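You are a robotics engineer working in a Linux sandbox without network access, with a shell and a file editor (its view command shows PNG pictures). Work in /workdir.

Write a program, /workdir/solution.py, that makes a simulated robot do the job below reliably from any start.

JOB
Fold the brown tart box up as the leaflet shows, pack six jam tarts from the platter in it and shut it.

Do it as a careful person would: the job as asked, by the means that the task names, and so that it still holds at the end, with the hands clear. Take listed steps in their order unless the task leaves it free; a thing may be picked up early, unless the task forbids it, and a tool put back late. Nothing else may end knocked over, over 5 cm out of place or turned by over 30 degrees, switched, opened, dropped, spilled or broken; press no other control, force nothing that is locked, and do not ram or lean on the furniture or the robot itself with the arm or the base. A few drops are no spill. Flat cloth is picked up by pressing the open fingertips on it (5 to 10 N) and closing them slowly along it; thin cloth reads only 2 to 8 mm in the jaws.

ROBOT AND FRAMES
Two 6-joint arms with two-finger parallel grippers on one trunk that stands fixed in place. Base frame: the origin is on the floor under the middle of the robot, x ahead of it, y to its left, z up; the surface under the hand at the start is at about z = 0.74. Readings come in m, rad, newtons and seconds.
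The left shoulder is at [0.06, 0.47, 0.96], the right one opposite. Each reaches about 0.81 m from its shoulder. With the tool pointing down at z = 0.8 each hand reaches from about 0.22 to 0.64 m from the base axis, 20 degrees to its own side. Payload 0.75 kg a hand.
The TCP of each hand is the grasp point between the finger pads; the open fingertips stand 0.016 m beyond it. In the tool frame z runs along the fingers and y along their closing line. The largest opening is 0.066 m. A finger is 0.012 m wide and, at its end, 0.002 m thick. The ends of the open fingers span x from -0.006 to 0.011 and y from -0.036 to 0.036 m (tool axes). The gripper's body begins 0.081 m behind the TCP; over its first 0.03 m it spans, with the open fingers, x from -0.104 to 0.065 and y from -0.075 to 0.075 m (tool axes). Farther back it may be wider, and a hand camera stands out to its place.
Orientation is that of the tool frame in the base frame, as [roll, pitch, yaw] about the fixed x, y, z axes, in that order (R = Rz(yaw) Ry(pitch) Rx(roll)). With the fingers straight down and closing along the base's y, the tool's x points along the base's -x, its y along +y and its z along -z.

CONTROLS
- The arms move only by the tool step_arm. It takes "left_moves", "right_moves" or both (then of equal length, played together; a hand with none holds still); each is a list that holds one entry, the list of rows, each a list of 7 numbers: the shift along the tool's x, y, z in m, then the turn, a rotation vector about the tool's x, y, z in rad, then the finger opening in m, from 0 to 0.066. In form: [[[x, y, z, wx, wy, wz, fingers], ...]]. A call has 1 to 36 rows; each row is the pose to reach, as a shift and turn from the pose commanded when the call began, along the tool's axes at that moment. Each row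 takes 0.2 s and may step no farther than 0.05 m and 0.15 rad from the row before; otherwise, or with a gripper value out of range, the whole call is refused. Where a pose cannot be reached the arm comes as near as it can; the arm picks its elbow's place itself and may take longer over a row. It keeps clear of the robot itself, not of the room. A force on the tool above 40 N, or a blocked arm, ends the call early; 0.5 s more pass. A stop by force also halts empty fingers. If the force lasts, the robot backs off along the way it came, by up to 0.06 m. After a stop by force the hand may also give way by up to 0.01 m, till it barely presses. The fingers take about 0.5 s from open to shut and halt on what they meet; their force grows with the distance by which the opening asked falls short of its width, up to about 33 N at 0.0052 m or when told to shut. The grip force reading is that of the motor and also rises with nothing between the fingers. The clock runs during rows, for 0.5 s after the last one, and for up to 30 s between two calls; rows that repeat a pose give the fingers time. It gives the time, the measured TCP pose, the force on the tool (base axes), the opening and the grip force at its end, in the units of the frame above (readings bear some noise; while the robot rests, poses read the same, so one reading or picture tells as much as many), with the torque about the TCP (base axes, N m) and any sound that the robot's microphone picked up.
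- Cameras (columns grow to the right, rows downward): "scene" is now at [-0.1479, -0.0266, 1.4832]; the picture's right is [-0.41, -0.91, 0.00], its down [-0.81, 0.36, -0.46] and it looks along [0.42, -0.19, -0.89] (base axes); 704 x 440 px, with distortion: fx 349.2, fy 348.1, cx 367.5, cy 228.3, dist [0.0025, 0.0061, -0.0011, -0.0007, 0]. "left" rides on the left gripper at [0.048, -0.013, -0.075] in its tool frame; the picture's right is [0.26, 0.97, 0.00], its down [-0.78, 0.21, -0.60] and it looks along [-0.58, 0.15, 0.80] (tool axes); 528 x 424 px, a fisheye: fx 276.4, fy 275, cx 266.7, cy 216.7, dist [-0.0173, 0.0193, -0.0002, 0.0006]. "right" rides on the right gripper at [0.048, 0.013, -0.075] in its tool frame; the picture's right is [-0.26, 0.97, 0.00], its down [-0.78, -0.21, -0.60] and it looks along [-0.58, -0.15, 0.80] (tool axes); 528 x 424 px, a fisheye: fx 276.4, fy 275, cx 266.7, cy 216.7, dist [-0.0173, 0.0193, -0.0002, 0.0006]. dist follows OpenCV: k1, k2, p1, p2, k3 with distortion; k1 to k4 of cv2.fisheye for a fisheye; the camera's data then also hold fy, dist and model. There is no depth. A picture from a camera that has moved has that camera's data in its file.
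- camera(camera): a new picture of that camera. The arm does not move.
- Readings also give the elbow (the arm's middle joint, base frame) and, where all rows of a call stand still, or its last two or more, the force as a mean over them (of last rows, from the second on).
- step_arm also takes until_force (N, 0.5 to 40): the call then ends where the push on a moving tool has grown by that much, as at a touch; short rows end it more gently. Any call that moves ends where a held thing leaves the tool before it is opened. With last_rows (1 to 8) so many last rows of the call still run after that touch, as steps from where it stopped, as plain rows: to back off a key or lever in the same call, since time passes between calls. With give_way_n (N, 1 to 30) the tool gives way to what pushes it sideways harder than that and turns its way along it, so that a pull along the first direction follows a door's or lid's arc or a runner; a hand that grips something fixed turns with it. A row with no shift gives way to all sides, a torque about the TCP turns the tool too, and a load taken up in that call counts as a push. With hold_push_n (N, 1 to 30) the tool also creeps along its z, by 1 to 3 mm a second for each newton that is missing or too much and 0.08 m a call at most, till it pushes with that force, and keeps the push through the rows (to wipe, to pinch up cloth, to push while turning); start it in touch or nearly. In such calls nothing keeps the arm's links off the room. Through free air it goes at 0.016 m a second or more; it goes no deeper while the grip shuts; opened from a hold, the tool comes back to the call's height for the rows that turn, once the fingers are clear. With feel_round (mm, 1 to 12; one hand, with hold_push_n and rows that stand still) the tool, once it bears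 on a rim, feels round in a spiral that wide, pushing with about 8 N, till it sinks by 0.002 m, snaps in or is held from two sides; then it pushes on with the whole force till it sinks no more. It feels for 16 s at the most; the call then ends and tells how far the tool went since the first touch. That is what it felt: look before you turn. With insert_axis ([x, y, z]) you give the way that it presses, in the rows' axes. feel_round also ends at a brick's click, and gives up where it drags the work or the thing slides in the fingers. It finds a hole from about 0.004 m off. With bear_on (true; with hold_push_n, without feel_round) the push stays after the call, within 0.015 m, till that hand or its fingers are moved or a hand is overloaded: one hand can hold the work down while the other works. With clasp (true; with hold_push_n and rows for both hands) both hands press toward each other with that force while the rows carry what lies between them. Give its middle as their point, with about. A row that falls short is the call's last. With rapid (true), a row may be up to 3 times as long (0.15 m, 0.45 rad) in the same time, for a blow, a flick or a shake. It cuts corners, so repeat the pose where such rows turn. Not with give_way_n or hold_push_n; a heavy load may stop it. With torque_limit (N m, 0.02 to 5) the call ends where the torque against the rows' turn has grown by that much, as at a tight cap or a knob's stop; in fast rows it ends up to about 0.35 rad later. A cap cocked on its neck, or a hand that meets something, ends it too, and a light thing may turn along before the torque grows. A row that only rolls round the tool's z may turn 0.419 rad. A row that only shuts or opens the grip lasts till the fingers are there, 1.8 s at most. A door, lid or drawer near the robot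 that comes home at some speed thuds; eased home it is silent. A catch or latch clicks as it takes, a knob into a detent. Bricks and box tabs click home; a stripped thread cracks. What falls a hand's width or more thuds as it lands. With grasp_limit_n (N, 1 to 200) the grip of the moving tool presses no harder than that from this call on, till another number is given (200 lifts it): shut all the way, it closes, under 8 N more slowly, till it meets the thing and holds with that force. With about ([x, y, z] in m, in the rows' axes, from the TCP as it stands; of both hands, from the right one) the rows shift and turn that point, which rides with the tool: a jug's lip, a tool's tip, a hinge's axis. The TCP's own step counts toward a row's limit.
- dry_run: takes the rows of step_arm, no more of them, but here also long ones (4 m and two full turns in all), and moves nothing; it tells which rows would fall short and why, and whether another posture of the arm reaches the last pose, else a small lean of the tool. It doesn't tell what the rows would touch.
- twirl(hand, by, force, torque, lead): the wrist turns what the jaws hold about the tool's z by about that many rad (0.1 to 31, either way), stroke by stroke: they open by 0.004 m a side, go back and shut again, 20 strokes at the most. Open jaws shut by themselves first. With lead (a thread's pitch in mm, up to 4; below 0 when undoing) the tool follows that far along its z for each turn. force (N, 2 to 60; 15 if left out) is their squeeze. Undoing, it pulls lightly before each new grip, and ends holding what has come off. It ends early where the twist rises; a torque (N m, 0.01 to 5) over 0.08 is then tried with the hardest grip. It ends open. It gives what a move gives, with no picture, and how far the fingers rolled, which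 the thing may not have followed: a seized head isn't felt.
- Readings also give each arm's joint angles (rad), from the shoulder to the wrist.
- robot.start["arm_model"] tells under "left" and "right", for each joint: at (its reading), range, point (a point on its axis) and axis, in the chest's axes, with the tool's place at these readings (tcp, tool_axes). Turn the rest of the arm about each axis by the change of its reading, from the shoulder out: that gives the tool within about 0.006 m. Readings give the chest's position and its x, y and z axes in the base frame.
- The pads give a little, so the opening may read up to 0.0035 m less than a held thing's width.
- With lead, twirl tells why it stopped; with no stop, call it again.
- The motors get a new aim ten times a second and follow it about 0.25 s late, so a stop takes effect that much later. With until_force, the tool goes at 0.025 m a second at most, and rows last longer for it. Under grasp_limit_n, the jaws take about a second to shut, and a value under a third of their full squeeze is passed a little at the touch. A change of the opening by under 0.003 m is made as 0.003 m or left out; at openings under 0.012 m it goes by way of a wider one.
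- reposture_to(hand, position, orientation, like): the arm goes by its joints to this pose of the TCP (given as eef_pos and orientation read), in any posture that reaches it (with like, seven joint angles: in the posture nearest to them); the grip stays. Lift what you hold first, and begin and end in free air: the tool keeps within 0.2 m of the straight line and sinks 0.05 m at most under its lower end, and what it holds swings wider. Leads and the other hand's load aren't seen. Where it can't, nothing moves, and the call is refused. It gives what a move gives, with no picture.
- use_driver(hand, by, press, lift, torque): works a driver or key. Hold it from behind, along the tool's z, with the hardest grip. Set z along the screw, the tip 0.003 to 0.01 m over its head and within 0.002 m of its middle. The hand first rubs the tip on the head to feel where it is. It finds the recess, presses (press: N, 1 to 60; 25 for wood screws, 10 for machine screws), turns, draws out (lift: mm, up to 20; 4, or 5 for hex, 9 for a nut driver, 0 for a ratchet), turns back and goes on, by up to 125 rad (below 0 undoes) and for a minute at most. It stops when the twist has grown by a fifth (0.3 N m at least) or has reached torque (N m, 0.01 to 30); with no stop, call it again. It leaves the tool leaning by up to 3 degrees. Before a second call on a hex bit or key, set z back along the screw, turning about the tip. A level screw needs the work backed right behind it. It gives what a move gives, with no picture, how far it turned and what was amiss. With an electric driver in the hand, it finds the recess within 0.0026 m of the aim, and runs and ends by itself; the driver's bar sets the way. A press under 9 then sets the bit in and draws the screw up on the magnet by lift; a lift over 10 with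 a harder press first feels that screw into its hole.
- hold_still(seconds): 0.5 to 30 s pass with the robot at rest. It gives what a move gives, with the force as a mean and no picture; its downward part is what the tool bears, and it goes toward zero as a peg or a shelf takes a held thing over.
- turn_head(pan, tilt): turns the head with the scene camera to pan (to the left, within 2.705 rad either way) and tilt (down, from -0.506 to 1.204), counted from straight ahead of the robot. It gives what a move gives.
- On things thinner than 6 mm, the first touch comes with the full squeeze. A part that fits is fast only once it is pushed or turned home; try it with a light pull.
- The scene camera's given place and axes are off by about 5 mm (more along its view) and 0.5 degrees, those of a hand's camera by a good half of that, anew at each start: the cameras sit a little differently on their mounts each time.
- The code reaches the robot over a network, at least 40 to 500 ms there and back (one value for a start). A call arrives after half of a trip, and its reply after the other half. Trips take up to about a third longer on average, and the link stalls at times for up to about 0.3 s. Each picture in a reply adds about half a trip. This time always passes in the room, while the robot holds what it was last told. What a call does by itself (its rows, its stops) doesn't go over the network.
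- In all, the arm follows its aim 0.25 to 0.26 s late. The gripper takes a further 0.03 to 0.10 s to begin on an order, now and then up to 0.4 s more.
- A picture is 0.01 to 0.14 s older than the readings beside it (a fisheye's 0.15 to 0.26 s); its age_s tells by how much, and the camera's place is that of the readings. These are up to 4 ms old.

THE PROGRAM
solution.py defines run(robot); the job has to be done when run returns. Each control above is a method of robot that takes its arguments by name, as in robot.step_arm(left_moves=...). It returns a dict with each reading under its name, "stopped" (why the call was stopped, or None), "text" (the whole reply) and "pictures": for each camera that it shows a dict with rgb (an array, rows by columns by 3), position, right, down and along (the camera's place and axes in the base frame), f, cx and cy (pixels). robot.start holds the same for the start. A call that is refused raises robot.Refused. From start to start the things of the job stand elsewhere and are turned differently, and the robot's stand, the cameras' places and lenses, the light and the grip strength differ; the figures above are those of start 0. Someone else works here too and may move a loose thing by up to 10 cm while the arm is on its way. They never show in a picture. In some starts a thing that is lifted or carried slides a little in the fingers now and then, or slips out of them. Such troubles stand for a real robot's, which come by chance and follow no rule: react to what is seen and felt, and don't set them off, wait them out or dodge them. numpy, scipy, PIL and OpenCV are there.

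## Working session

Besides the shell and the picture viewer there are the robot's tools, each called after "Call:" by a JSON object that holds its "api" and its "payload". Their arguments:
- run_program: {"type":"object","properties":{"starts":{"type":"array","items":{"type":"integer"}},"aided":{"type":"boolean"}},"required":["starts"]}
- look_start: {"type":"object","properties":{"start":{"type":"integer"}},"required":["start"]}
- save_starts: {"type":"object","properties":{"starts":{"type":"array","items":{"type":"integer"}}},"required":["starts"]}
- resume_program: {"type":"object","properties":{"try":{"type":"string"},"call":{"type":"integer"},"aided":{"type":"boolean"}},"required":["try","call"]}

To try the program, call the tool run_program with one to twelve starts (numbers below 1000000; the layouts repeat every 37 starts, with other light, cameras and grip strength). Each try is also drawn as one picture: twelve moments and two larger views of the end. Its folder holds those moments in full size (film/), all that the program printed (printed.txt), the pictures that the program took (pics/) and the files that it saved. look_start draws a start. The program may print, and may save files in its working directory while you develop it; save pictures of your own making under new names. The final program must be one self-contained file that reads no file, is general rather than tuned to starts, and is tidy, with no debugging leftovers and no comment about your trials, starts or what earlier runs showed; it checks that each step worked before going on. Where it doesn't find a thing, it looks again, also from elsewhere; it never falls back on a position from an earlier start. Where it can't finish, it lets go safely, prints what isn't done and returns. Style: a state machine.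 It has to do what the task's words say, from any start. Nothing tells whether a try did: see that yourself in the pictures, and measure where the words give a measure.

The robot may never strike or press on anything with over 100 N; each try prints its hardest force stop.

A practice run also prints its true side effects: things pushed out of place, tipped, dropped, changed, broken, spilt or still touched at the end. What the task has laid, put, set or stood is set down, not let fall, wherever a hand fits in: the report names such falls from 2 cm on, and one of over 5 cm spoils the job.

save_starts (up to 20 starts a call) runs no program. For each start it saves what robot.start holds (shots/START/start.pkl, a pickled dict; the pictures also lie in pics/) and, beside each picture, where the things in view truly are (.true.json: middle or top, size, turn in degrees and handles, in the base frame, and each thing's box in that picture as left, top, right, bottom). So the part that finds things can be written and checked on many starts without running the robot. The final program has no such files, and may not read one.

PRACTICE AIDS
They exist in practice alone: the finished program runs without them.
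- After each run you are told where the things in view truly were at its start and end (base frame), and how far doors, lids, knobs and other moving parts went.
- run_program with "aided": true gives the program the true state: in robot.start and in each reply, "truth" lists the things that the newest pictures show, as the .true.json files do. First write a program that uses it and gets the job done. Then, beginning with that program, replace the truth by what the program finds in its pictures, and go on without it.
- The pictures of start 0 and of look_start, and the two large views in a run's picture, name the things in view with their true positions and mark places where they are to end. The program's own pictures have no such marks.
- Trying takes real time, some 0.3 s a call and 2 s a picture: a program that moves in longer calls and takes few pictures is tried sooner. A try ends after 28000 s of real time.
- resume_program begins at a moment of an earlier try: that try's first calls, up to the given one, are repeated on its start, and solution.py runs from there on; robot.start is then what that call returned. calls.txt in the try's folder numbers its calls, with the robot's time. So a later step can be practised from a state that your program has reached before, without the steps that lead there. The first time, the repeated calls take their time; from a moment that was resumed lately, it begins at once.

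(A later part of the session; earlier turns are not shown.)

Call:
{"api": "run_program", "payload": {"starts": [112,113,114,115,116,117,118,119,120,128,131,144], "aided": false}}

```text
start 112: the program ran to its end; ended at 1329 s after 771 calls; force stops 0; side effects: none; picture: runs/176_start112/film.png
truly, at the start (base frame, m): brown tart box middle [0.371, -0.089, 0.741], turned 180.0 degrees; jam tart middle [0.399, 0.244, 0.761], turned 151.0 degrees; brown tart box inside top [0.371, -0.091, 0.743], turned 180.0 degrees; jam tart middle [0.421, 0.16, 0.761], turned -172.0 degrees; jam tart middle [0.511, 0.187, 0.761], turned 111.0 degrees; jam tart middle [0.59, 0.213, 0.761], turned 153.0 degrees; jam tart middle [0.57, 0.294, 0.761], turned 141.0 degrees; jam tart middle [0.482, 0.27, 0.761], turned 128.0 degrees; platter middle [0.496, 0.228, 0.745], turned 107.0 degrees; brown tart box front wall middle [0.372, 0.034, 0.741], turned to -0.0 degrees (shut 90.0, open 0.0); brown tart box wall top middle [0.372, 0.059, 0.741], turned to 0.0 degrees (shut 90.0, open 0.0); brown tart box inner wall middle [0.372, 0.084, 0.741], turned to 0.0 degrees (shut 90.0, open 0.0); brown tart box right side middle [0.253, -0.089, 0.741], turned to 0.0 degrees (shut 90.0, open 0.0); brown tart box right front ear middle [0.254, 0.037, 0.741], turned to 0.0 degrees (shut 90.0, open 0.0); brown tart box left side middle [0.49, -0.089, 0.741], turned to 0.0 degrees (shut 90.0, open 0.0); brown tart box left front ear middle [0.49, 0.036, 0.741], turned to 0.0 degrees (shut 90.0, open 0.0)
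truly, at the end (base frame, m): brown tart box inside top [0.404, -0.153, 0.743], turned -180.0 degrees; brown tart box back wall middle [0.404, -0.254, 0.763], turned to 87.3 degrees (shut 90.0, open 0.0); brown tart box lid middle [0.404, -0.159, 0.781], turned to 94.7 degrees (shut 90.0, open 0.0); brown tart box right lid wing middle [0.312, -0.156, 0.764], turned to 91.5 degrees (shut 90.0, open 0.0); brown tart box right side middle [0.307, -0.152, 0.763], turned to 89.4 degrees (shut 90.0, open 0.0); platter middle [0.496, 0.228, 0.745], turned 107.0 degrees
truly, parts that move: brown tart box front wall turns from 90 (shut) to 0 (open) degrees: -0 at the start, -0 to 90.8 on the way, 89.4 at the end; brown tart box wall top turns from 90 (shut) to 0 (open) degrees: 0 at the start, 0 to 80.4 on the way, 80.2 at the end; brown tart box inner wall turns from 90 (shut) to 0 (open) degrees: 0 at the start, 0 to 136.7 on the way, 98.8 at the end; brown tart box right side turns from 90 (shut) to 0 (open) degrees: 0 at the start, 0 to 134 on the way, 89.4 at the end; brown tart box right front ear turns from 90 (shut) to 0 (open) degrees: 0 at the start, -0.1 to 90.2 on the way, 89.5 at the end; brown tart box left side turns from 90 (shut) to 0 (open) degrees: 0 at the start, -0.1 to 135.4 on the way, 89.4 at the end; brown tart box left front ear turns from 90 (shut) to 0 (open) degrees: 0 at the start, -1.3 to 90.2 on the way, 89.5 at the end; brown tart box back wall turns from 90 (shut) to 0 (open) degrees: -0 at the start, -2.5 to 90.6 on the way, 87.3 at the end

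start 113: the program ran to its end; ended at 1199 s after 698 calls; force stops 0; side effects: none; picture: runs/176_start113/film.png
truly, at the start (base frame, m): brown tart box middle [0.364, -0.248, 0.741], turned -178.0 degrees; jam tart middle [0.324, 0.174, 0.761], turned 148.0 degrees; brown tart box inside top [0.364, -0.25, 0.743], turned -178.0 degrees; jam tart middle [0.498, 0.214, 0.761], turned 138.0 degrees; jam tart middle [0.432, 0.111, 0.761], turned 108.0 degrees; jam tart middle [0.513, 0.132, 0.761], turned 150.0 degrees; jam tart middle [0.408, 0.195, 0.761], turned 125.0 degrees; jam tart middle [0.341, 0.089, 0.761], turned -176.0 degrees; brown tart box front wall middle [0.359, -0.125, 0.741], turned to -0.0 degrees (shut 90.0, open 0.0); brown tart box wall top middle [0.358, -0.1, 0.741], turned to 0.0 degrees (shut 90.0, open 0.0); brown tart box inner wall middle [0.357, -0.075, 0.741], turned to 0.0 degrees (shut 90.0, open 0.0); brown tart box right front ear middle [0.241, -0.128, 0.741], turned to 0.0 degrees (shut 90.0, open 0.0); brown tart box right side middle [0.246, -0.253, 0.741], turned to 0.0 degrees (shut 90.0, open 0.0); brown tart box left front ear middle [0.477, -0.118, 0.741], turned to 0.0 degrees (shut 90.0, open 0.0); brown tart box left side middle [0.482, -0.243, 0.741], turned to 0.0 degrees (shut 90.0, open 0.0); platter middle [0.419, 0.152, 0.745], turned 104.0 degrees
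truly, at the end (base frame, m): brown tart box inside top [0.393, -0.162, 0.743], turned 178.0 degrees; brown tart box back wall middle [0.39, -0.263, 0.763], turned to 87.2 degrees (shut 90.0, open 0.0); brown tart box lid middle [0.393, -0.168, 0.781], turned to 94.7 degrees (shut 90.0, open 0.0); brown tart box right lid wing middle [0.301, -0.163, 0.764], turned to 89.7 degrees (shut 90.0, open 0.0); brown tart box right side middle [0.296, -0.158, 0.763], turned to 89.4 degrees (shut 90.0, open 0.0)
truly, parts that move: brown tart box front wall turns from 90 (shut) to 0 (open) degrees: -0 at the start, -0 to 90.6 on the way, 89.3 at the end; brown tart box wall top turns from 90 (shut) to 0 (open) degrees: 0 at the start, 0 to 87.4 on the way, 86.4 at the end; brown tart box inner wall turns from 90 (shut) to 0 (open) degrees: 0 at the start, 0 to 127 on the way, 92.8 at the end; brown tart box right front ear turns from 90 (shut) to 0 (open) degrees: 0 at the start, 0 to 93.7 on the way, 89.5 at the end; brown tart box right side turns from 90 (shut) to 0 (open) degrees: 0 at the start, 0 to 123.4 on the way, 89.4 at the end; brown tart box left front ear turns from 90 (shut) to 0 (open) degrees: 0 at the start, -1.4 to 90.1 on the way, 89.5 at the end; brown tart box left side turns from 90 (shut) to 0 (open) degrees: 0 at the start, -0.1 to 135.7 on the way, 89.4 at the end; brown tart box back wall turns from 90 (shut) to 0 (open) degrees: -0 at the start, -2.4 to 90.6 on the way, 87.2 at the end
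Trying again, as a tart isn't where it should be.

start 114: the program ran to its end; ended at 1266 s after 686 calls; force stops 0; side effects: none; picture: runs/176_start114/film.png
truly, at the start (base frame, m): brown tart box middle [0.439, -0.213, 0.742], turned 173.0 degrees; jam tart middle [0.573, 0.11, 0.761], turned 18.0 degrees; brown tart box inside top [0.438, -0.215, 0.743], turned 173.0 degrees; jam tart middle [0.577, 0.196, 0.761], turned 42.0 degrees; jam tart middle [0.566, 0.019, 0.761], turned 32.0 degrees; jam tart middle [0.491, 0.204, 0.761], turned 78.0 degrees; jam tart middle [0.486, 0.111, 0.761], turned 2.0 degrees; jam tart middle [0.483, 0.027, 0.761], turned 43.0 degrees; brown tart box right side middle [0.321, -0.198, 0.742], turned to 0.0 degrees (shut 90.0, open 0.0); platter middle [0.529, 0.111, 0.745], turned -3.0 degrees; brown tart box right front ear middle [0.338, -0.074, 0.742], turned to 0.0 degrees (shut 90.0, open 0.0); brown tart box front wall middle [0.454, -0.091, 0.742], turned to -0.1 degrees (shut 90.0, open 0.0); brown tart box right back ear middle [0.306, -0.32, 0.742], turned to 0.0 degrees (shut 90.0, open 0.0); brown tart box wall top middle [0.458, -0.067, 0.742], turned to -0.0 degrees (shut 90.0, open 0.0); brown tart box back wall middle [0.423, -0.336, 0.742], turned to 0.0 degrees (shut 90.0, open 0.0); brown tart box inner wall middle [0.461, -0.042, 0.742], turned to -0.0 degrees (shut 90.0, open 0.0)
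truly, at the end (base frame, m): brown tart box inside top [0.394, -0.157, 0.743], turned 180.0 degrees; brown tart box back wall middle [0.393, -0.258, 0.763], turned to 87.3 degrees (shut 90.0, open 0.0); brown tart box lid middle [0.394, -0.163, 0.781], turned to 94.7 degrees (shut 90.0, open 0.0); brown tart box right lid wing middle [0.303, -0.16, 0.764], turned to 93.1 degrees (shut 90.0, open 0.0); brown tart box right side middle [0.297, -0.155, 0.763], turned to 89.4 degrees (shut 90.0, open 0.0)
truly, parts that move: brown tart box right side turns from 90 (shut) to 0 (open) degrees: 0 at the start, 0 to 134.6 on the way, 89.4 at the end; brown tart box right front ear turns from 90 (shut) to 0 (open) degrees: 0 at the start, -0.5 to 90.3 on the way, 89.5 at the end; brown tart box front wall turns from 90 (shut) to 0 (open) degrees: -0.1 at the start, -0.1 to 90.7 on the way, 89.4 at the end; brown tart box right back ear turns from 90 (shut) to 0 (open) degrees: 0 at the start, -0.1 to 165.5 on the way, 88.9 at the end; brown tart box wall top turns from 90 (shut) to 0 (open) degrees: -0 at the start, -0 to 83.2 on the way, 83 at the end; brown tart box back wall turns from 90 (shut) to 0 (open) degrees: 0 at the start, -2.6 to 90.6 on the way, 87.3 at the end; brown tart box inner wall turns from 90 (shut) to 0 (open) degrees: -0 at the start, -0 to 125.8 on the way, 96.1 at the end; brown tart box left side turns from 90 (shut) to 0 (open) degrees: 0 at the start, -0.1 to 136 on the way, 89.4 at the end

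start 115: the program ran to its end; ended at 1259 s after 700 calls; force stops 0; side effects: none; picture: runs/176_start115/film.png
truly, at the start (base frame, m): brown tart box middle [0.413, -0.037, 0.741], turned 155.0 degrees; jam tart middle [0.37, 0.235, 0.761], turned 78.0 degrees; brown tart box inside top [0.413, -0.039, 0.743], turned 155.0 degrees; jam tart middle [0.308, 0.343, 0.761], turned 118.0 degrees; jam tart middle [0.391, 0.32, 0.761], turned 95.0 degrees; jam tart middle [0.451, 0.213, 0.761], turned 120.0 degrees; jam tart middle [0.28, 0.261, 0.761], turned 155.0 degrees; jam tart middle [0.478, 0.292, 0.761], turned 108.0 degrees; brown tart box right side middle [0.306, 0.012, 0.741], turned to 0.0 degrees (shut 90.0, open 0.0); brown tart box right back ear middle [0.255, -0.099, 0.741], turned to 0.0 degrees (shut 90.0, open 0.0); brown tart box right front ear middle [0.359, 0.126, 0.741], turned to 0.0 degrees (shut 90.0, open 0.0); brown tart box back wall middle [0.361, -0.149, 0.741], turned to 0.0 degrees (shut 90.0, open 0.0); platter middle [0.38, 0.277, 0.745], turned 74.0 degrees; brown tart box front wall middle [0.465, 0.075, 0.741], turned to -0.0 degrees (shut 90.0, open 0.0); brown tart box wall top middle [0.475, 0.097, 0.741], turned to 0.0 degrees (shut 90.0, open 0.0); brown tart box right lid wing middle [0.212, -0.213, 0.741], turned to 0.0 degrees (shut 90.0, open 0.0)
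truly, at the end (base frame, m): brown tart box inside top [0.406, -0.156, 0.743], turned 180.0 degrees; brown tart box back wall middle [0.405, -0.257, 0.763], turned to 87.3 degrees (shut 90.0, open 0.0); platter middle [0.38, 0.277, 0.745], turned 74.0 degrees; brown tart box lid middle [0.406, -0.162, 0.781], turned to 94.7 degrees (shut 90.0, open 0.0); brown tart box right lid wing middle [0.315, -0.159, 0.764], turned to 92.5 degrees (shut 90.0, open 0.0); brown tart box right side middle [0.309, -0.154, 0.763], turned to 89.4 degrees (shut 90.0, open 0.0)
truly, parts that move: brown tart box right side turns from 90 (shut) to 0 (open) degrees: 0 at the start, -0.1 to 134.8 on the way, 89.4 at the end; brown tart box right back ear turns from 90 (shut) to 0 (open) degrees: 0 at the start, 0 to 167.7 on the way, 88.7 at the end; brown tart box right front ear turns from 90 (shut) to 0 (open) degrees: 0 at the start, -1.2 to 90 on the way, 89.5 at the end; brown tart box back wall turns from 90 (shut) to 0 (open) degrees: 0 at the start, -2.6 to 90.6 on the way, 87.3 at the end; brown tart box front wall turns from 90 (shut) to 0 (open) degrees: -0 at the start, -0 to 90.7 on the way, 89.4 at the end; brown tart box wall top turns from 90 (shut) to 0 (open) degrees: 0 at the start, 0 to 80 on the way, 79.8 at the end; brown tart box right lid wing turns from 90 (shut) to 0 (open) degrees: 0 at the start, 0 to 172 on the way, 92.5 at the end; brown tart box inner wall turns from 90 (shut) to 0 (open) degrees: 0 at the start, 0 to 126.6 on the way, 99.1 at the end

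start 116: the program ran to its end; ended at 1078 s after 662 calls; force stops 0; side effects: none; picture: runs/176_start116/film.png
truly, at the start (base frame, m): brown tart box middle [0.441, -0.23, 0.741], turned -170.0 degrees; jam tart middle [0.372, 0.073, 0.761], turned -71.0 degrees; brown tart box inside top [0.441, -0.232, 0.743], turned -170.0 degrees; jam tart middle [0.465, 0.156, 0.761], turned -12.0 degrees; jam tart middle [0.288, 0.162, 0.761], turned -46.0 degrees; jam tart middle [0.458, 0.07, 0.761], turned -48.0 degrees; jam tart middle [0.28, 0.08, 0.761], turned -58.0 degrees; jam tart middle [0.372, 0.16, 0.761], turned -88.0 degrees; brown tart box front wall middle [0.42, -0.109, 0.741], turned to -0.0 degrees (shut 90.0, open 0.0); brown tart box wall top middle [0.416, -0.084, 0.741], turned to 0.0 degrees (shut 90.0, open 0.0); brown tart box right front ear middle [0.303, -0.127, 0.741], turned to 0.0 degrees (shut 90.0, open 0.0); brown tart box inner wall middle [0.412, -0.06, 0.741], turned to 0.0 degrees (shut 90.0, open 0.0); brown tart box right side middle [0.324, -0.25, 0.741], turned to 0.0 degrees (shut 90.0, open 0.0); brown tart box left front ear middle [0.536, -0.087, 0.741], turned to 0.0 degrees (shut 90.0, open 0.0); brown tart box left side middle [0.557, -0.211, 0.741], turned to 0.0 degrees (shut 90.0, open 0.0); brown tart box back wall middle [0.461, -0.352, 0.741], turned to -0.0 degrees (shut 90.0, open 0.0)
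truly, at the end (base frame, m): brown tart box inside top [0.389, -0.161, 0.743], turned 178.0 degrees; brown tart box back wall middle [0.385, -0.262, 0.763], turned to 87.2 degrees (shut 90.0, open 0.0); brown tart box lid middle [0.389, -0.166, 0.781], turned to 94.7 degrees (shut 90.0, open 0.0); brown tart box right lid wing middle [0.297, -0.16, 0.764], turned to 89.8 degrees (shut 90.0, open 0.0); brown tart box right side middle [0.292, -0.155, 0.763], turned to 89.4 degrees (shut 90.0, open 0.0)
truly, parts that move: brown tart box front wall turns from 90 (shut) to 0 (open) degrees: -0 at the start, -0 to 90.7 on the way, 89.4 at the end; brown tart box wall top turns from 90 (shut) to 0 (open) degrees: 0 at the start, 0 to 81.2 on the way, 80.9 at the end; brown tart box right front ear turns from 90 (shut) to 0 (open) degrees: 0 at the start, 0 to 90.8 on the way, 89.5 at the end; brown tart box inner wall turns from 90 (shut) to 0 (open) degrees: 0 at the start, 0 to 126.5 on the way, 98 at the end; brown tart box right side turns from 90 (shut) to 0 (open) degrees: 0 at the start, -0.1 to 129.2 on the way, 89.4 at the end; brown tart box left front ear turns from 90 (shut) to 0 (open) degrees: 0 at the start, -1.3 to 90 on the way, 89.5 at the end; brown tart box left side turns from 90 (shut) to 0 (open) degrees: 0 at the start, -0.1 to 135.5 on the way, 89.4 at the end; brown tart box back wall turns from 90 (shut) to 0 (open) degrees: -0 at the start, -2.6 to 90.6 on the way, 87.2 at the end

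start 117: the program ran to its end; ended at 1284 s after 710 calls; force stops 0; side effects: none; picture: runs/176_start117/film.png
truly, at the start (base frame, m): brown tart box middle [0.374, -0.242, 0.741], turned -170.0 degrees; jam tart middle [0.372, 0.052, 0.761], turned -72.0 degrees; brown tart box inside top [0.375, -0.243, 0.743], turned -170.0 degrees; jam tart middle [0.289, 0.142, 0.761], turned -46.0 degrees; jam tart middle [0.466, 0.135, 0.761], turned -12.0 degrees; jam tart middle [0.373, 0.14, 0.761], turned -88.0 degrees; jam tart middle [0.458, 0.048, 0.761], turned -48.0 degrees; jam tart middle [0.281, 0.06, 0.761], turned -58.0 degrees; brown tart box front wall middle [0.354, -0.12, 0.741], turned to -0.0 degrees (shut 90.0, open 0.0); brown tart box wall top middle [0.35, -0.095, 0.741], turned to 0.0 degrees (shut 90.0, open 0.0); brown tart box inner wall middle [0.346, -0.071, 0.741], turned to 0.0 degrees (shut 90.0, open 0.0); brown tart box right front ear middle [0.237, -0.137, 0.741], turned to 0.0 degrees (shut 90.0, open 0.0); brown tart box right side middle [0.258, -0.261, 0.741], turned to 0.0 degrees (shut 90.0, open 0.0); brown tart box left front ear middle [0.47, -0.098, 0.741], turned to 0.0 degrees (shut 90.0, open 0.0); platter middle [0.373, 0.097, 0.745], turned -93.0 degrees; brown tart box left side middle [0.491, -0.222, 0.741], turned to 0.0 degrees (shut 90.0, open 0.0)
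truly, at the end (base frame, m): brown tart box inside top [0.408, -0.159, 0.743], turned 179.0 degrees; brown tart box back wall middle [0.406, -0.26, 0.763], turned to 87.2 degrees (shut 90.0, open 0.0); brown tart box lid middle [0.408, -0.165, 0.781], turned to 94.7 degrees (shut 90.0, open 0.0); brown tart box right lid wing middle [0.316, -0.161, 0.764], turned to 91.1 degrees (shut 90.0, open 0.0); brown tart box right side middle [0.311, -0.156, 0.763], turned to 89.4 degrees (shut 90.0, open 0.0)
truly, parts that move: brown tart box front wall turns from 90 (shut) to 0 (open) degrees: -0 at the start, -0 to 90.8 on the way, 89.4 at the end; brown tart box wall top turns from 90 (shut) to 0 (open) degrees: 0 at the start, 0 to 82.5 on the way, 81.3 at the end; brown tart box inner wall turns from 90 (shut) to 0 (open) degrees: 0 at the start, 0 to 137.8 on the way, 97.8 at the end; brown tart box right front ear turns from 90 (shut) to 0 (open) degrees: 0 at the start, -0.5 to 90.1 on the way, 89.5 at the end; brown tart box right side turns from 90 (shut) to 0 (open) degrees: 0 at the start, -0.1 to 134.4 on the way, 89.4 at the end; brown tart box left front ear turns from 90 (shut) to 0 (open) degrees: 0 at the start, -1.3 to 90.2 on the way, 89.5 at the end; brown tart box left side turns from 90 (shut) to 0 (open) degrees: 0 at the start, -0.1 to 135.8 on the way, 89.4 at the end; brown tart box back wall turns from 90 (shut) to 0 (open) degrees: -0 at the start, -2.5 to 90.6 on the way, 87.2 at the end
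Trying again, as a tart isn't where it should be.

start 118: the program ran to its end; ended at 1353 s after 733 calls; force stops 0; side effects: none; picture: runs/176_start118/film.png
truly, at the start (base frame, m): brown tart box middle [0.412, -0.185, 0.741], turned 153.0 degrees; jam tart middle [0.566, 0.185, 0.761], turned -50.0 degrees; brown tart box inside top [0.411, -0.187, 0.743], turned 153.0 degrees; jam tart middle [0.441, 0.179, 0.761], turned -110.0 degrees; jam tart middle [0.374, 0.241, 0.761], turned -97.0 degrees; jam tart middle [0.432, 0.301, 0.761], turned -85.0 degrees; jam tart middle [0.496, 0.247, 0.761], turned -127.0 degrees; jam tart middle [0.507, 0.122, 0.761], turned -87.0 degrees; brown tart box right side middle [0.307, -0.131, 0.741], turned to 0.0 degrees (shut 90.0, open 0.0); brown tart box right front ear middle [0.365, -0.02, 0.741], turned to 0.0 degrees (shut 90.0, open 0.0); brown tart box front wall middle [0.469, -0.076, 0.741], turned to -0.0 degrees (shut 90.0, open 0.0); brown tart box wall top middle [0.48, -0.054, 0.741], turned to 0.0 degrees (shut 90.0, open 0.0); brown tart box right back ear middle [0.251, -0.24, 0.741], turned to 0.0 degrees (shut 90.0, open 0.0); brown tart box inner wall middle [0.492, -0.032, 0.741], turned to 0.0 degrees (shut 90.0, open 0.0); brown tart box back wall middle [0.355, -0.295, 0.741], turned to -0.0 degrees (shut 90.0, open 0.0); platter middle [0.47, 0.213, 0.745], turned -131.0 degrees
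truly, at the end (base frame, m): brown tart box inside top [0.4, -0.15, 0.743], turned 180.0 degrees; brown tart box back wall middle [0.4, -0.25, 0.763], turned to 87.2 degrees (shut 90.0, open 0.0); brown tart box lid middle [0.4, -0.155, 0.781], turned to 94.7 degrees (shut 90.0, open 0.0); brown tart box right lid wing middle [0.308, -0.152, 0.764], turned to 90.5 degrees (shut 90.0, open 0.0); brown tart box right side middle [0.303, -0.148, 0.763], turned to 89.4 degrees (shut 90.0, open 0.0)
truly, parts that move: brown tart box right side turns from 90 (shut) to 0 (open) degrees: 0 at the start, -0.1 to 134.8 on the way, 89.4 at the end; brown tart box right front ear turns from 90 (shut) to 0 (open) degrees: 0 at the start, -0.6 to 90 on the way, 89.5 at the end; brown tart box front wall turns from 90 (shut) to 0 (open) degrees: -0 at the start, -0 to 90.7 on the way, 89.3 at the end; brown tart box wall top turns from 90 (shut) to 0 (open) degrees: 0 at the start, 0 to 89.9 on the way, 88.2 at the end; brown tart box right back ear turns from 90 (shut) to 0 (open) degrees: 0 at the start, -0.3 to 168.6 on the way, 88.7 at the end; brown tart box inner wall turns from 90 (shut) to 0 (open) degrees: 0 at the start, 0 to 125.5 on the way, 90.8 at the end; brown tart box back wall turns from 90 (shut) to 0 (open) degrees: -0 at the start, -2.4 to 90.6 on the way, 87.2 at the end; brown tart box left side turns from 90 (shut) to 0 (open) degrees: 0 at the start, -0.1 to 136.2 on the way, 89.4 at the end

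start 119: the program ran to its end; ended at 1273 s after 730 calls; force stops 0; side effects: none; picture: runs/176_start119/film.png
truly, at the start (base frame, m): brown tart box middle [0.434, -0.112, 0.741], turned 176.0 degrees; jam tart middle [0.464, 0.348, 0.761], turned 64.0 degrees; brown tart box inside top [0.434, -0.113, 0.743], turned 176.0 degrees; jam tart middle [0.493, 0.266, 0.761], turned 40.0 degrees; jam tart middle [0.381, 0.322, 0.761], turned 100.0 degrees; jam tart middle [0.52, 0.179, 0.761], turned 54.0 degrees; jam tart middle [0.411, 0.234, 0.761], turned 24.0 degrees; jam tart middle [0.44, 0.156, 0.761], turned 66.0 degrees; platter middle [0.451, 0.251, 0.745], turned 19.0 degrees; brown tart box right front ear middle [0.324, 0.021, 0.741], turned to 0.0 degrees (shut 90.0, open 0.0); brown tart box right side middle [0.316, -0.104, 0.741], turned to 0.0 degrees (shut 90.0, open 0.0); brown tart box front wall middle [0.441, 0.011, 0.741], turned to -0.0 degrees (shut 90.0, open 0.0); brown tart box wall top middle [0.443, 0.036, 0.741], turned to 0.0 degrees (shut 90.0, open 0.0); brown tart box inner wall middle [0.444, 0.061, 0.741], turned to 0.0 degrees (shut 90.0, open 0.0); brown tart box right back ear middle [0.309, -0.227, 0.741], turned to 0.0 degrees (shut 90.0, open 0.0); brown tart box back wall middle [0.426, -0.235, 0.741], turned to -0.0 degrees (shut 90.0, open 0.0)
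truly, at the end (base frame, m): brown tart box inside top [0.399, -0.157, 0.743], turned 179.0 degrees; brown tart box back wall middle [0.397, -0.258, 0.763], turned to 87.2 degrees (shut 90.0, open 0.0); platter middle [0.451, 0.251, 0.745], turned 19.0 degrees; brown tart box lid middle [0.399, -0.163, 0.781], turned to 94.7 degrees (shut 90.0, open 0.0); brown tart box right lid wing middle [0.307, -0.159, 0.764], turned to 91.1 degrees (shut 90.0, open 0.0); brown tart box right side middle [0.302, -0.155, 0.763], turned to 89.4 degrees (shut 90.0, open 0.0)
truly, parts that move: brown tart box right front ear turns from 90 (shut) to 0 (open) degrees: 0 at the start, -0.7 to 90 on the way, 89.5 at the end; brown tart box right side turns from 90 (shut) to 0 (open) degrees: 0 at the start, -0.1 to 134.5 on the way, 89.4 at the end; brown tart box front wall turns from 90 (shut) to 0 (open) degrees: -0 at the start, -0 to 90.7 on the way, 89.4 at the end; brown tart box wall top turns from 90 (shut) to 0 (open) degrees: 0 at the start, -0.1 to 83.8 on the way, 83.7 at the end; brown tart box inner wall turns from 90 (shut) to 0 (open) degrees: 0 at the start, 0 to 128.9 on the way, 95.5 at the end; brown tart box right back ear turns from 90 (shut) to 0 (open) degrees: 0 at the start, -0.1 to 165.2 on the way, 89.3 at the end; brown tart box back wall turns from 90 (shut) to 0 (open) degrees: -0 at the start, -2.6 to 90.6 on the way, 87.2 at the end; brown tart box left front ear turns from 90 (shut) to 0 (open) degrees: 0 at the start, -1.4 to 90 on the way, 89.5 at the end
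Trying again, as a tart isn't where it should be.

start 120: the program ran to its end; ended at 1395 s after 786 calls; force stops 0; side effects: none; picture: runs/176_start120/film.png
truly, at the start (base frame, m): brown tart box middle [0.449, -0.116, 0.741], turned -163.0 degrees; jam tart middle [0.547, 0.129, 0.761], turned -123.0 degrees; brown tart box inside top [0.45, -0.118, 0.743], turned -163.0 degrees; jam tart middle [0.633, 0.144, 0.761], turned -87.0 degrees; jam tart middle [0.613, 0.236, 0.761], turned -163.0 degrees; jam tart middle [0.594, 0.317, 0.761], turned -121.0 degrees; jam tart middle [0.528, 0.214, 0.761], turned -147.0 degrees; jam tart middle [0.512, 0.304, 0.761], turned -133.0 degrees; brown tart box right front ear middle [0.3, -0.031, 0.741], turned to 0.0 degrees (shut 90.0, open 0.0); brown tart box right side middle [0.336, -0.151, 0.741], turned to 0.0 degrees (shut 90.0, open 0.0); brown tart box front wall middle [0.413, 0.001, 0.741], turned to -0.0 degrees (shut 90.0, open 0.0); brown tart box wall top middle [0.406, 0.025, 0.741], turned to 0.0 degrees (shut 90.0, open 0.0); brown tart box inner wall middle [0.398, 0.049, 0.741], turned to 0.0 degrees (shut 90.0, open 0.0); brown tart box right back ear middle [0.372, -0.268, 0.741], turned to 0.0 degrees (shut 90.0, open 0.0); platter middle [0.572, 0.224, 0.745], turned -168.0 degrees; brown tart box left front ear middle [0.525, 0.038, 0.741], turned to 0.0 degrees (shut 90.0, open 0.0)
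truly, at the end (base frame, m): brown tart box inside top [0.401, -0.155, 0.743], turned 179.0 degrees; brown tart box back wall middle [0.399, -0.256, 0.763], turned to 87.2 degrees (shut 90.0, open 0.0); brown tart box lid middle [0.401, -0.161, 0.781], turned to 94.7 degrees (shut 90.0, open 0.0); brown tart box right lid wing middle [0.31, -0.156, 0.764], turned to 90.7 degrees (shut 90.0, open 0.0); brown tart box right side middle [0.305, -0.151, 0.763], turned to 89.4 degrees (shut 90.0, open 0.0)
truly, parts that move: brown tart box right front ear turns from 90 (shut) to 0 (open) degrees: 0 at the start, -0.5 to 95.5 on the way, 89.5 at the end; brown tart box right side turns from 90 (shut) to 0 (open) degrees: 0 at the start, 0 to 134.4 on the way, 89.4 at the end; brown tart box front wall turns from 90 (shut) to 0 (open) degrees: -0 at the start, -0 to 91 on the way, 89.3 at the end; brown tart box wall top turns from 90 (shut) to 0 (open) degrees: 0 at the start, 0 to 87.1 on the way, 86.3 at the end; brown tart box inner wall turns from 90 (shut) to 0 (open) degrees: 0 at the start, 0 to 137 on the way, 93 at the end; brown tart box right back ear turns from 90 (shut) to 0 (open) degrees: 0 at the start, -0.1 to 165 on the way, 88.9 at the end; brown tart box left front ear turns from 90 (shut) to 0 (open) degrees: 0 at the start, -1.6 to 94.5 on the way, 89.5 at the end; brown tart box back wall turns from 90 (shut) to 0 (open) degrees: -0 at the start, -2.4 to 90.6 on the way, 87.2 at the end
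Trying again, as the left hand can't reach its work.

start 128: the program ran to its end; ended at 1423 s after 767 calls; force stops 0; side effects: none; picture: runs/176_start128/film.png
truly, at the start (base frame, m): brown tart box middle [0.438, -0.087, 0.741], turned 179.0 degrees; jam tart middle [0.363, 0.246, 0.761], turned 160.0 degrees; brown tart box inside top [0.438, -0.089, 0.743], turned 179.0 degrees; jam tart middle [0.557, 0.246, 0.761], turned 162.0 degrees; jam tart middle [0.482, 0.208, 0.761], turned 120.0 degrees; jam tart middle [0.524, 0.322, 0.761], turned 150.0 degrees; jam tart middle [0.441, 0.285, 0.761], turned 137.0 degrees; jam tart middle [0.398, 0.167, 0.761], turned -163.0 degrees; brown tart box right side middle [0.32, -0.085, 0.741], turned to 0.0 degrees (shut 90.0, open 0.0); brown tart box right front ear middle [0.322, 0.04, 0.741], turned to 0.0 degrees (shut 90.0, open 0.0); brown tart box right back ear middle [0.318, -0.208, 0.741], turned to 0.0 degrees (shut 90.0, open 0.0); brown tart box front wall middle [0.44, 0.036, 0.741], turned to -0.0 degrees (shut 90.0, open 0.0); brown tart box back wall middle [0.436, -0.21, 0.741], turned to -0.0 degrees (shut 90.0, open 0.0); brown tart box wall top middle [0.44, 0.061, 0.741], turned to 0.0 degrees (shut 90.0, open 0.0); brown tart box inner wall middle [0.441, 0.085, 0.741], turned to 0.0 degrees (shut 90.0, open 0.0); platter middle [0.461, 0.245, 0.745], turned 116.0 degrees
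truly, at the end (base frame, m): brown tart box inside top [0.398, -0.159, 0.743], turned 179.0 degrees; brown tart box back wall middle [0.397, -0.259, 0.763], turned to 87.3 degrees (shut 90.0, open 0.0); platter middle [0.46, 0.245, 0.745], turned 116.0 degrees; brown tart box lid middle [0.398, -0.164, 0.781], turned to 94.7 degrees (shut 90.0, open 0.0); brown tart box right lid wing middle [0.306, -0.16, 0.764], turned to 91.9 degrees (shut 90.0, open 0.0); brown tart box right side middle [0.301, -0.156, 0.763], turned to 89.4 degrees (shut 90.0, open 0.0)
truly, parts that move: brown tart box right side turns from 90 (shut) to 0 (open) degrees: 0 at the start, 0 to 133.9 on the way, 89.4 at the end; brown tart box right front ear turns from 90 (shut) to 0 (open) degrees: 0 at the start, -0.2 to 90.2 on the way, 89.5 at the end; brown tart box right back ear turns from 90 (shut) to 0 (open) degrees: 0 at the start, -2.6 to 165.5 on the way, 86.9 at the end; brown tart box front wall turns from 90 (shut) to 0 (open) degrees: -0 at the start, -0 to 90.7 on the way, 89.4 at the end; brown tart box back wall turns from 90 (shut) to 0 (open) degrees: -0 at the start, -2.6 to 90.6 on the way, 87.3 at the end; brown tart box wall top turns from 90 (shut) to 0 (open) degrees: 0 at the start, 0 to 81.3 on the way, 81.1 at the end; brown tart box inner wall turns from 90 (shut) to 0 (open) degrees: 0 at the start, 0 to 126.1 on the way, 98 at the end; brown tart box left side turns from 90 (shut) to 0 (open) degrees: 0 at the start, -0.1 to 135.8 on the way, 89.4 at the end

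start 131: the program ran to its end; ended at 1279 s after 690 calls; force stops 0; side effects: none; picture: runs/176_start131/film.png
truly, at the start (base frame, m): brown tart box middle [0.408, -0.183, 0.741], turned 149.0 degrees; jam tart middle [0.454, 0.107, 0.761], turned -79.0 degrees; brown tart box inside top [0.407, -0.184, 0.743], turned 149.0 degrees; jam tart middle [0.381, 0.154, 0.761], turned -102.0 degrees; jam tart middle [0.356, 0.273, 0.761], turned -77.0 degrees; jam tart middle [0.306, 0.206, 0.761], turned -89.0 degrees; jam tart middle [0.426, 0.229, 0.761], turned -119.0 degrees; jam tart middle [0.504, 0.177, 0.761], turned -42.0 degrees; platter middle [0.405, 0.191, 0.745], turned -123.0 degrees; brown tart box right front ear middle [0.37, -0.015, 0.741], turned to 0.0 degrees (shut 90.0, open 0.0); brown tart box right side middle [0.306, -0.122, 0.741], turned to 0.0 degrees (shut 90.0, open 0.0); brown tart box front wall middle [0.47, -0.076, 0.741], turned to -0.0 degrees (shut 90.0, open 0.0); brown tart box wall top middle [0.483, -0.055, 0.741], turned to 0.0 degrees (shut 90.0, open 0.0); brown tart box inner wall middle [0.495, -0.034, 0.741], turned to 0.0 degrees (shut 90.0, open 0.0); brown tart box right back ear middle [0.244, -0.228, 0.741], turned to 0.0 degrees (shut 90.0, open 0.0); brown tart box back wall middle [0.345, -0.289, 0.741], turned to -0.0 degrees (shut 90.0, open 0.0)
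truly, at the end (base frame, m): brown tart box inside top [0.397, -0.16, 0.743], turned 179.0 degrees; brown tart box back wall middle [0.395, -0.261, 0.763], turned to 87.2 degrees (shut 90.0, open 0.0); brown tart box lid middle [0.397, -0.165, 0.781], turned to 94.7 degrees (shut 90.0, open 0.0); platter middle [0.404, 0.191, 0.745], turned -123.0 degrees; brown tart box right lid wing middle [0.305, -0.161, 0.764], turned to 91.4 degrees (shut 90.0, open 0.0); brown tart box right side middle [0.3, -0.156, 0.763], turned to 89.4 degrees (shut 90.0, open 0.0)
truly, parts that move: brown tart box right front ear turns from 90 (shut) to 0 (open) degrees: 0 at the start, 0 to 91 on the way, 89.5 at the end; brown tart box right side turns from 90 (shut) to 0 (open) degrees: 0 at the start, 0 to 129.7 on the way, 89.4 at the end; brown tart box front wall turns from 90 (shut) to 0 (open) degrees: -0 at the start, -0 to 90.7 on the way, 89.4 at the end; brown tart box wall top turns from 90 (shut) to 0 (open) degrees: 0 at the start, 0 to 80.9 on the way, 80.7 at the end; brown tart box inner wall turns from 90 (shut) to 0 (open) degrees: 0 at the start, 0 to 125.7 on the way, 98.3 at the end; brown tart box right back ear turns from 90 (shut) to 0 (open) degrees: 0 at the start, 0 to 164.9 on the way, 86.9 at the end; brown tart box back wall turns from 90 (shut) to 0 (open) degrees: -0 at the start, -2.4 to 90.6 on the way, 87.2 at the end; brown tart box left front ear turns from 90 (shut) to 0 (open) degrees: -0 at the start, -1.6 to 90.1 on the way, 89.5 at the end

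start 144: the program ran to its end; ended at 1478 s after 884 calls; force stops 0; side effects: none; picture: runs/176_start144/film.png
truly, at the start (base frame, m): brown tart box middle [0.311, -0.258, 0.741], turned 159.0 degrees; jam tart middle [0.477, 0.076, 0.761], turned 75.0 degrees; brown tart box inside top [0.31, -0.26, 0.743], turned 159.0 degrees; jam tart middle [0.356, 0.089, 0.761], turned 45.0 degrees; jam tart middle [0.42, 0.148, 0.761], turned 61.0 degrees; jam tart middle [0.295, 0.16, 0.761], turned 121.0 degrees; jam tart middle [0.411, 0.026, 0.761], turned 87.0 degrees; jam tart middle [0.364, 0.214, 0.761], turned 85.0 degrees; brown tart box left front ear middle [0.465, -0.182, 0.741], turned to 0.0 degrees (shut 90.0, open 0.0); brown tart box left side middle [0.421, -0.299, 0.741], turned to 0.0 degrees (shut 90.0, open 0.0); platter middle [0.387, 0.119, 0.745], turned 40.0 degrees; brown tart box front wall middle [0.354, -0.142, 0.741], turned to -0.0 degrees (shut 90.0, open 0.0); leaflet middle [0.579, -0.397, 0.873], turned -95.0 degrees; brown tart box wall top middle [0.363, -0.119, 0.741], turned to 0.0 degrees (shut 90.0, open 0.0); brown tart box inner wall middle [0.371, -0.096, 0.741], turned to 0.0 degrees (shut 90.0, open 0.0); brown tart box left back ear middle [0.378, -0.414, 0.741], turned to 0.0 degrees (shut 90.0, open 0.0)
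truly, at the end (base frame, m): brown tart box middle [0.388, -0.15, 0.741], turned 172.0 degrees; brown tart box inside top [0.388, -0.152, 0.743], turned 172.0 degrees; brown tart box back wall middle [0.375, -0.252, 0.763], turned to 87.2 degrees (shut 90.0, open 0.0); leaflet middle [0.621, -0.399, 0.873], turned -100.0 degrees; brown tart box lid middle [0.387, -0.157, 0.781], turned to 94.7 degrees (shut 90.0, open 0.0); brown tart box right lid wing middle [0.297, -0.143, 0.764], turned to 92.2 degrees (shut 90.0, open 0.0)
truly, parts that move: brown tart box left front ear turns from 90 (shut) to 0 (open) degrees: 0 at the start, -1.8 to 90 on the way, 89.5 at the end; brown tart box left side turns from 90 (shut) to 0 (open) degrees: 0 at the start, -0.1 to 136.4 on the way, 89.4 at the end; brown tart box front wall turns from 90 (shut) to 0 (open) degrees: -0 at the start, -0 to 90.7 on the way, 89.4 at the end; brown tart box wall top turns from 90 (shut) to 0 (open) degrees: 0 at the start, 0 to 83.7 on the way, 83.1 at the end; brown tart box inner wall turns from 90 (shut) to 0 (open) degrees: 0 at the start, 0 to 126.1 on the way, 95.9 at the end; brown tart box left back ear turns from 90 (shut) to 0 (open) degrees: 0 at the start, -1.8 to 165.9 on the way, 88.7 at the end; brown tart box back wall turns from 90 (shut) to 0 (open) degrees: -0 at the start, -2.4 to 90.6 on the way, 87.2 at the end; brown tart box left lid wing turns from 90 (shut) to 0 (open) degrees: 0 at the start, -0.3 to 169.9 on the way, 88.5 at the end
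```

```bash
cd /workdir; cat t/ends.py; python t/ends.py 176; for d in runs/176_*; do echo $d: $(cat $d/printed.txt); done; cmp solution.py dev/cand_176.py && echo same
```

```text
import sys,glob,json,re,os
import numpy as np
from PIL import Image,ImageDraw
def crop(f,p,half,size=200):
    d=json.load(open(f[:-4]+'.json'));im=Image.open(f).convert('RGB')
    v=np.array(p)-d['position'];z=v@d['along'];u=d['cx']+d['f']*(v@d['right'])/z;w=d['cy']+d['f']*(v@d['down'])/z
    return im.crop((int(u-half),int(w-half),int(u+half),int(w+half))).resize((size,size),Image.LANCZOS)
runs=sorted(glob.glob('/workdir/runs/%s_start*'%sys.argv[1]),key=lambda d:int(d.split('start')[-1]))
M=Image.new('RGB',(1320,220*((len(runs)+1)//2)))
for k,d in enumerate(runs):
    P=sorted(glob.glob(d+'/pics/*.png'),key=lambda f:int(os.path.basename(f).split('_')[0]))
    S=[f for f in P if 'scene' in f];L=[f for f in P if 'left' in f]
    names=[os.path.basename(f).split('_')[1][0] for f in P]
    # the last scene picture before the left hand braces the box for shutting
    i=max([j for j in range(len(P)-3) if names[j:j+4]==list("slsr")] or [len(P)-1])
    x,y=(k%2)*660,(k//2)*220
    M.paste(crop(P[i-1],(0.4,-0.16,0.76),62,220),(x,y));M.paste(crop(S[-1] if False else S[-2],(0.4,-0.16,0.76),62,220),(x+220,y))
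    M.paste(Image.open(L[-1]).convert('RGB').crop((52,0,476,424)).resize((220,220),Image.LANCZOS),(x+440,y))
    ImageDraw.Draw(M).text((x+3,y+3),d.split('/')[-1],fill=(255,255,0))
M.save('/tmp/ends.png')
runs/176_start112:
runs/176_start113: Trying again, as a tart isn't where it should be.
runs/176_start114:
runs/176_start115:
runs/176_start116:
runs/176_start117: Trying again, as a tart isn't where it should be.
runs/176_start118:
runs/176_start119: Trying again, as a tart isn't where it should be.
runs/176_start120: Trying again, as the left hand can't reach its work.
runs/176_start128:
runs/176_start131:
runs/176_start144:
same
```

View /tmp/ends.png

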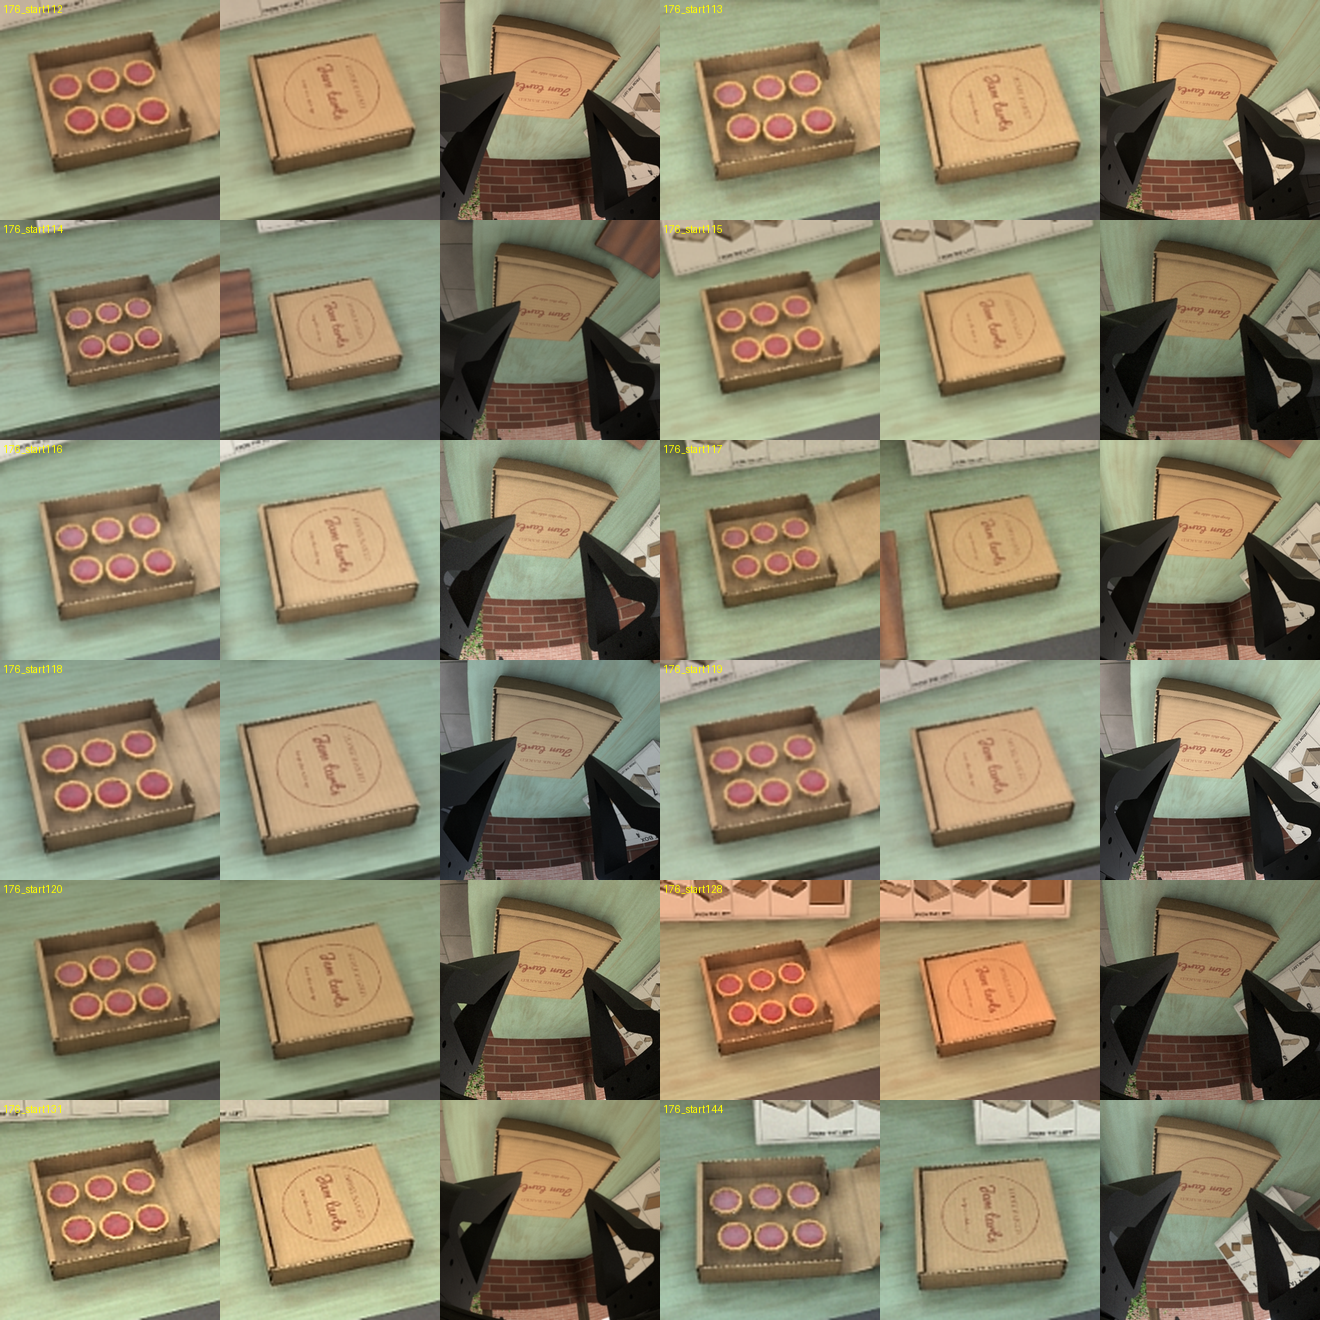

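```bash
cd /workdir; grep -nE "#.*(start [0-9]|run [0-9]|trial|debug|TODO|earlier run)" solution.py; grep -n "print(" solution.py; ls runs/176_start120; head -5 runs/176_start120/calls.txt | cut -c1-200; ls runs/176_start120/pics | wc -l; ls runs/176_start112/pics | wc -l
```

```text
3040:            print(f"Giving up: {undone}, and nothing after that is done.")
3048:            print(f"Trying again, as {trouble}.")
3060:            print(f"Going on, though {trouble}.")
calls.txt
film
film.png
pics
printed.txt
solution.py
1 1.5 s reposture_to
2 3.6 s reposture_to
3 5.0 s turn_head
4 5.2 s camera
5 7.7 s turn_head
462
446
```

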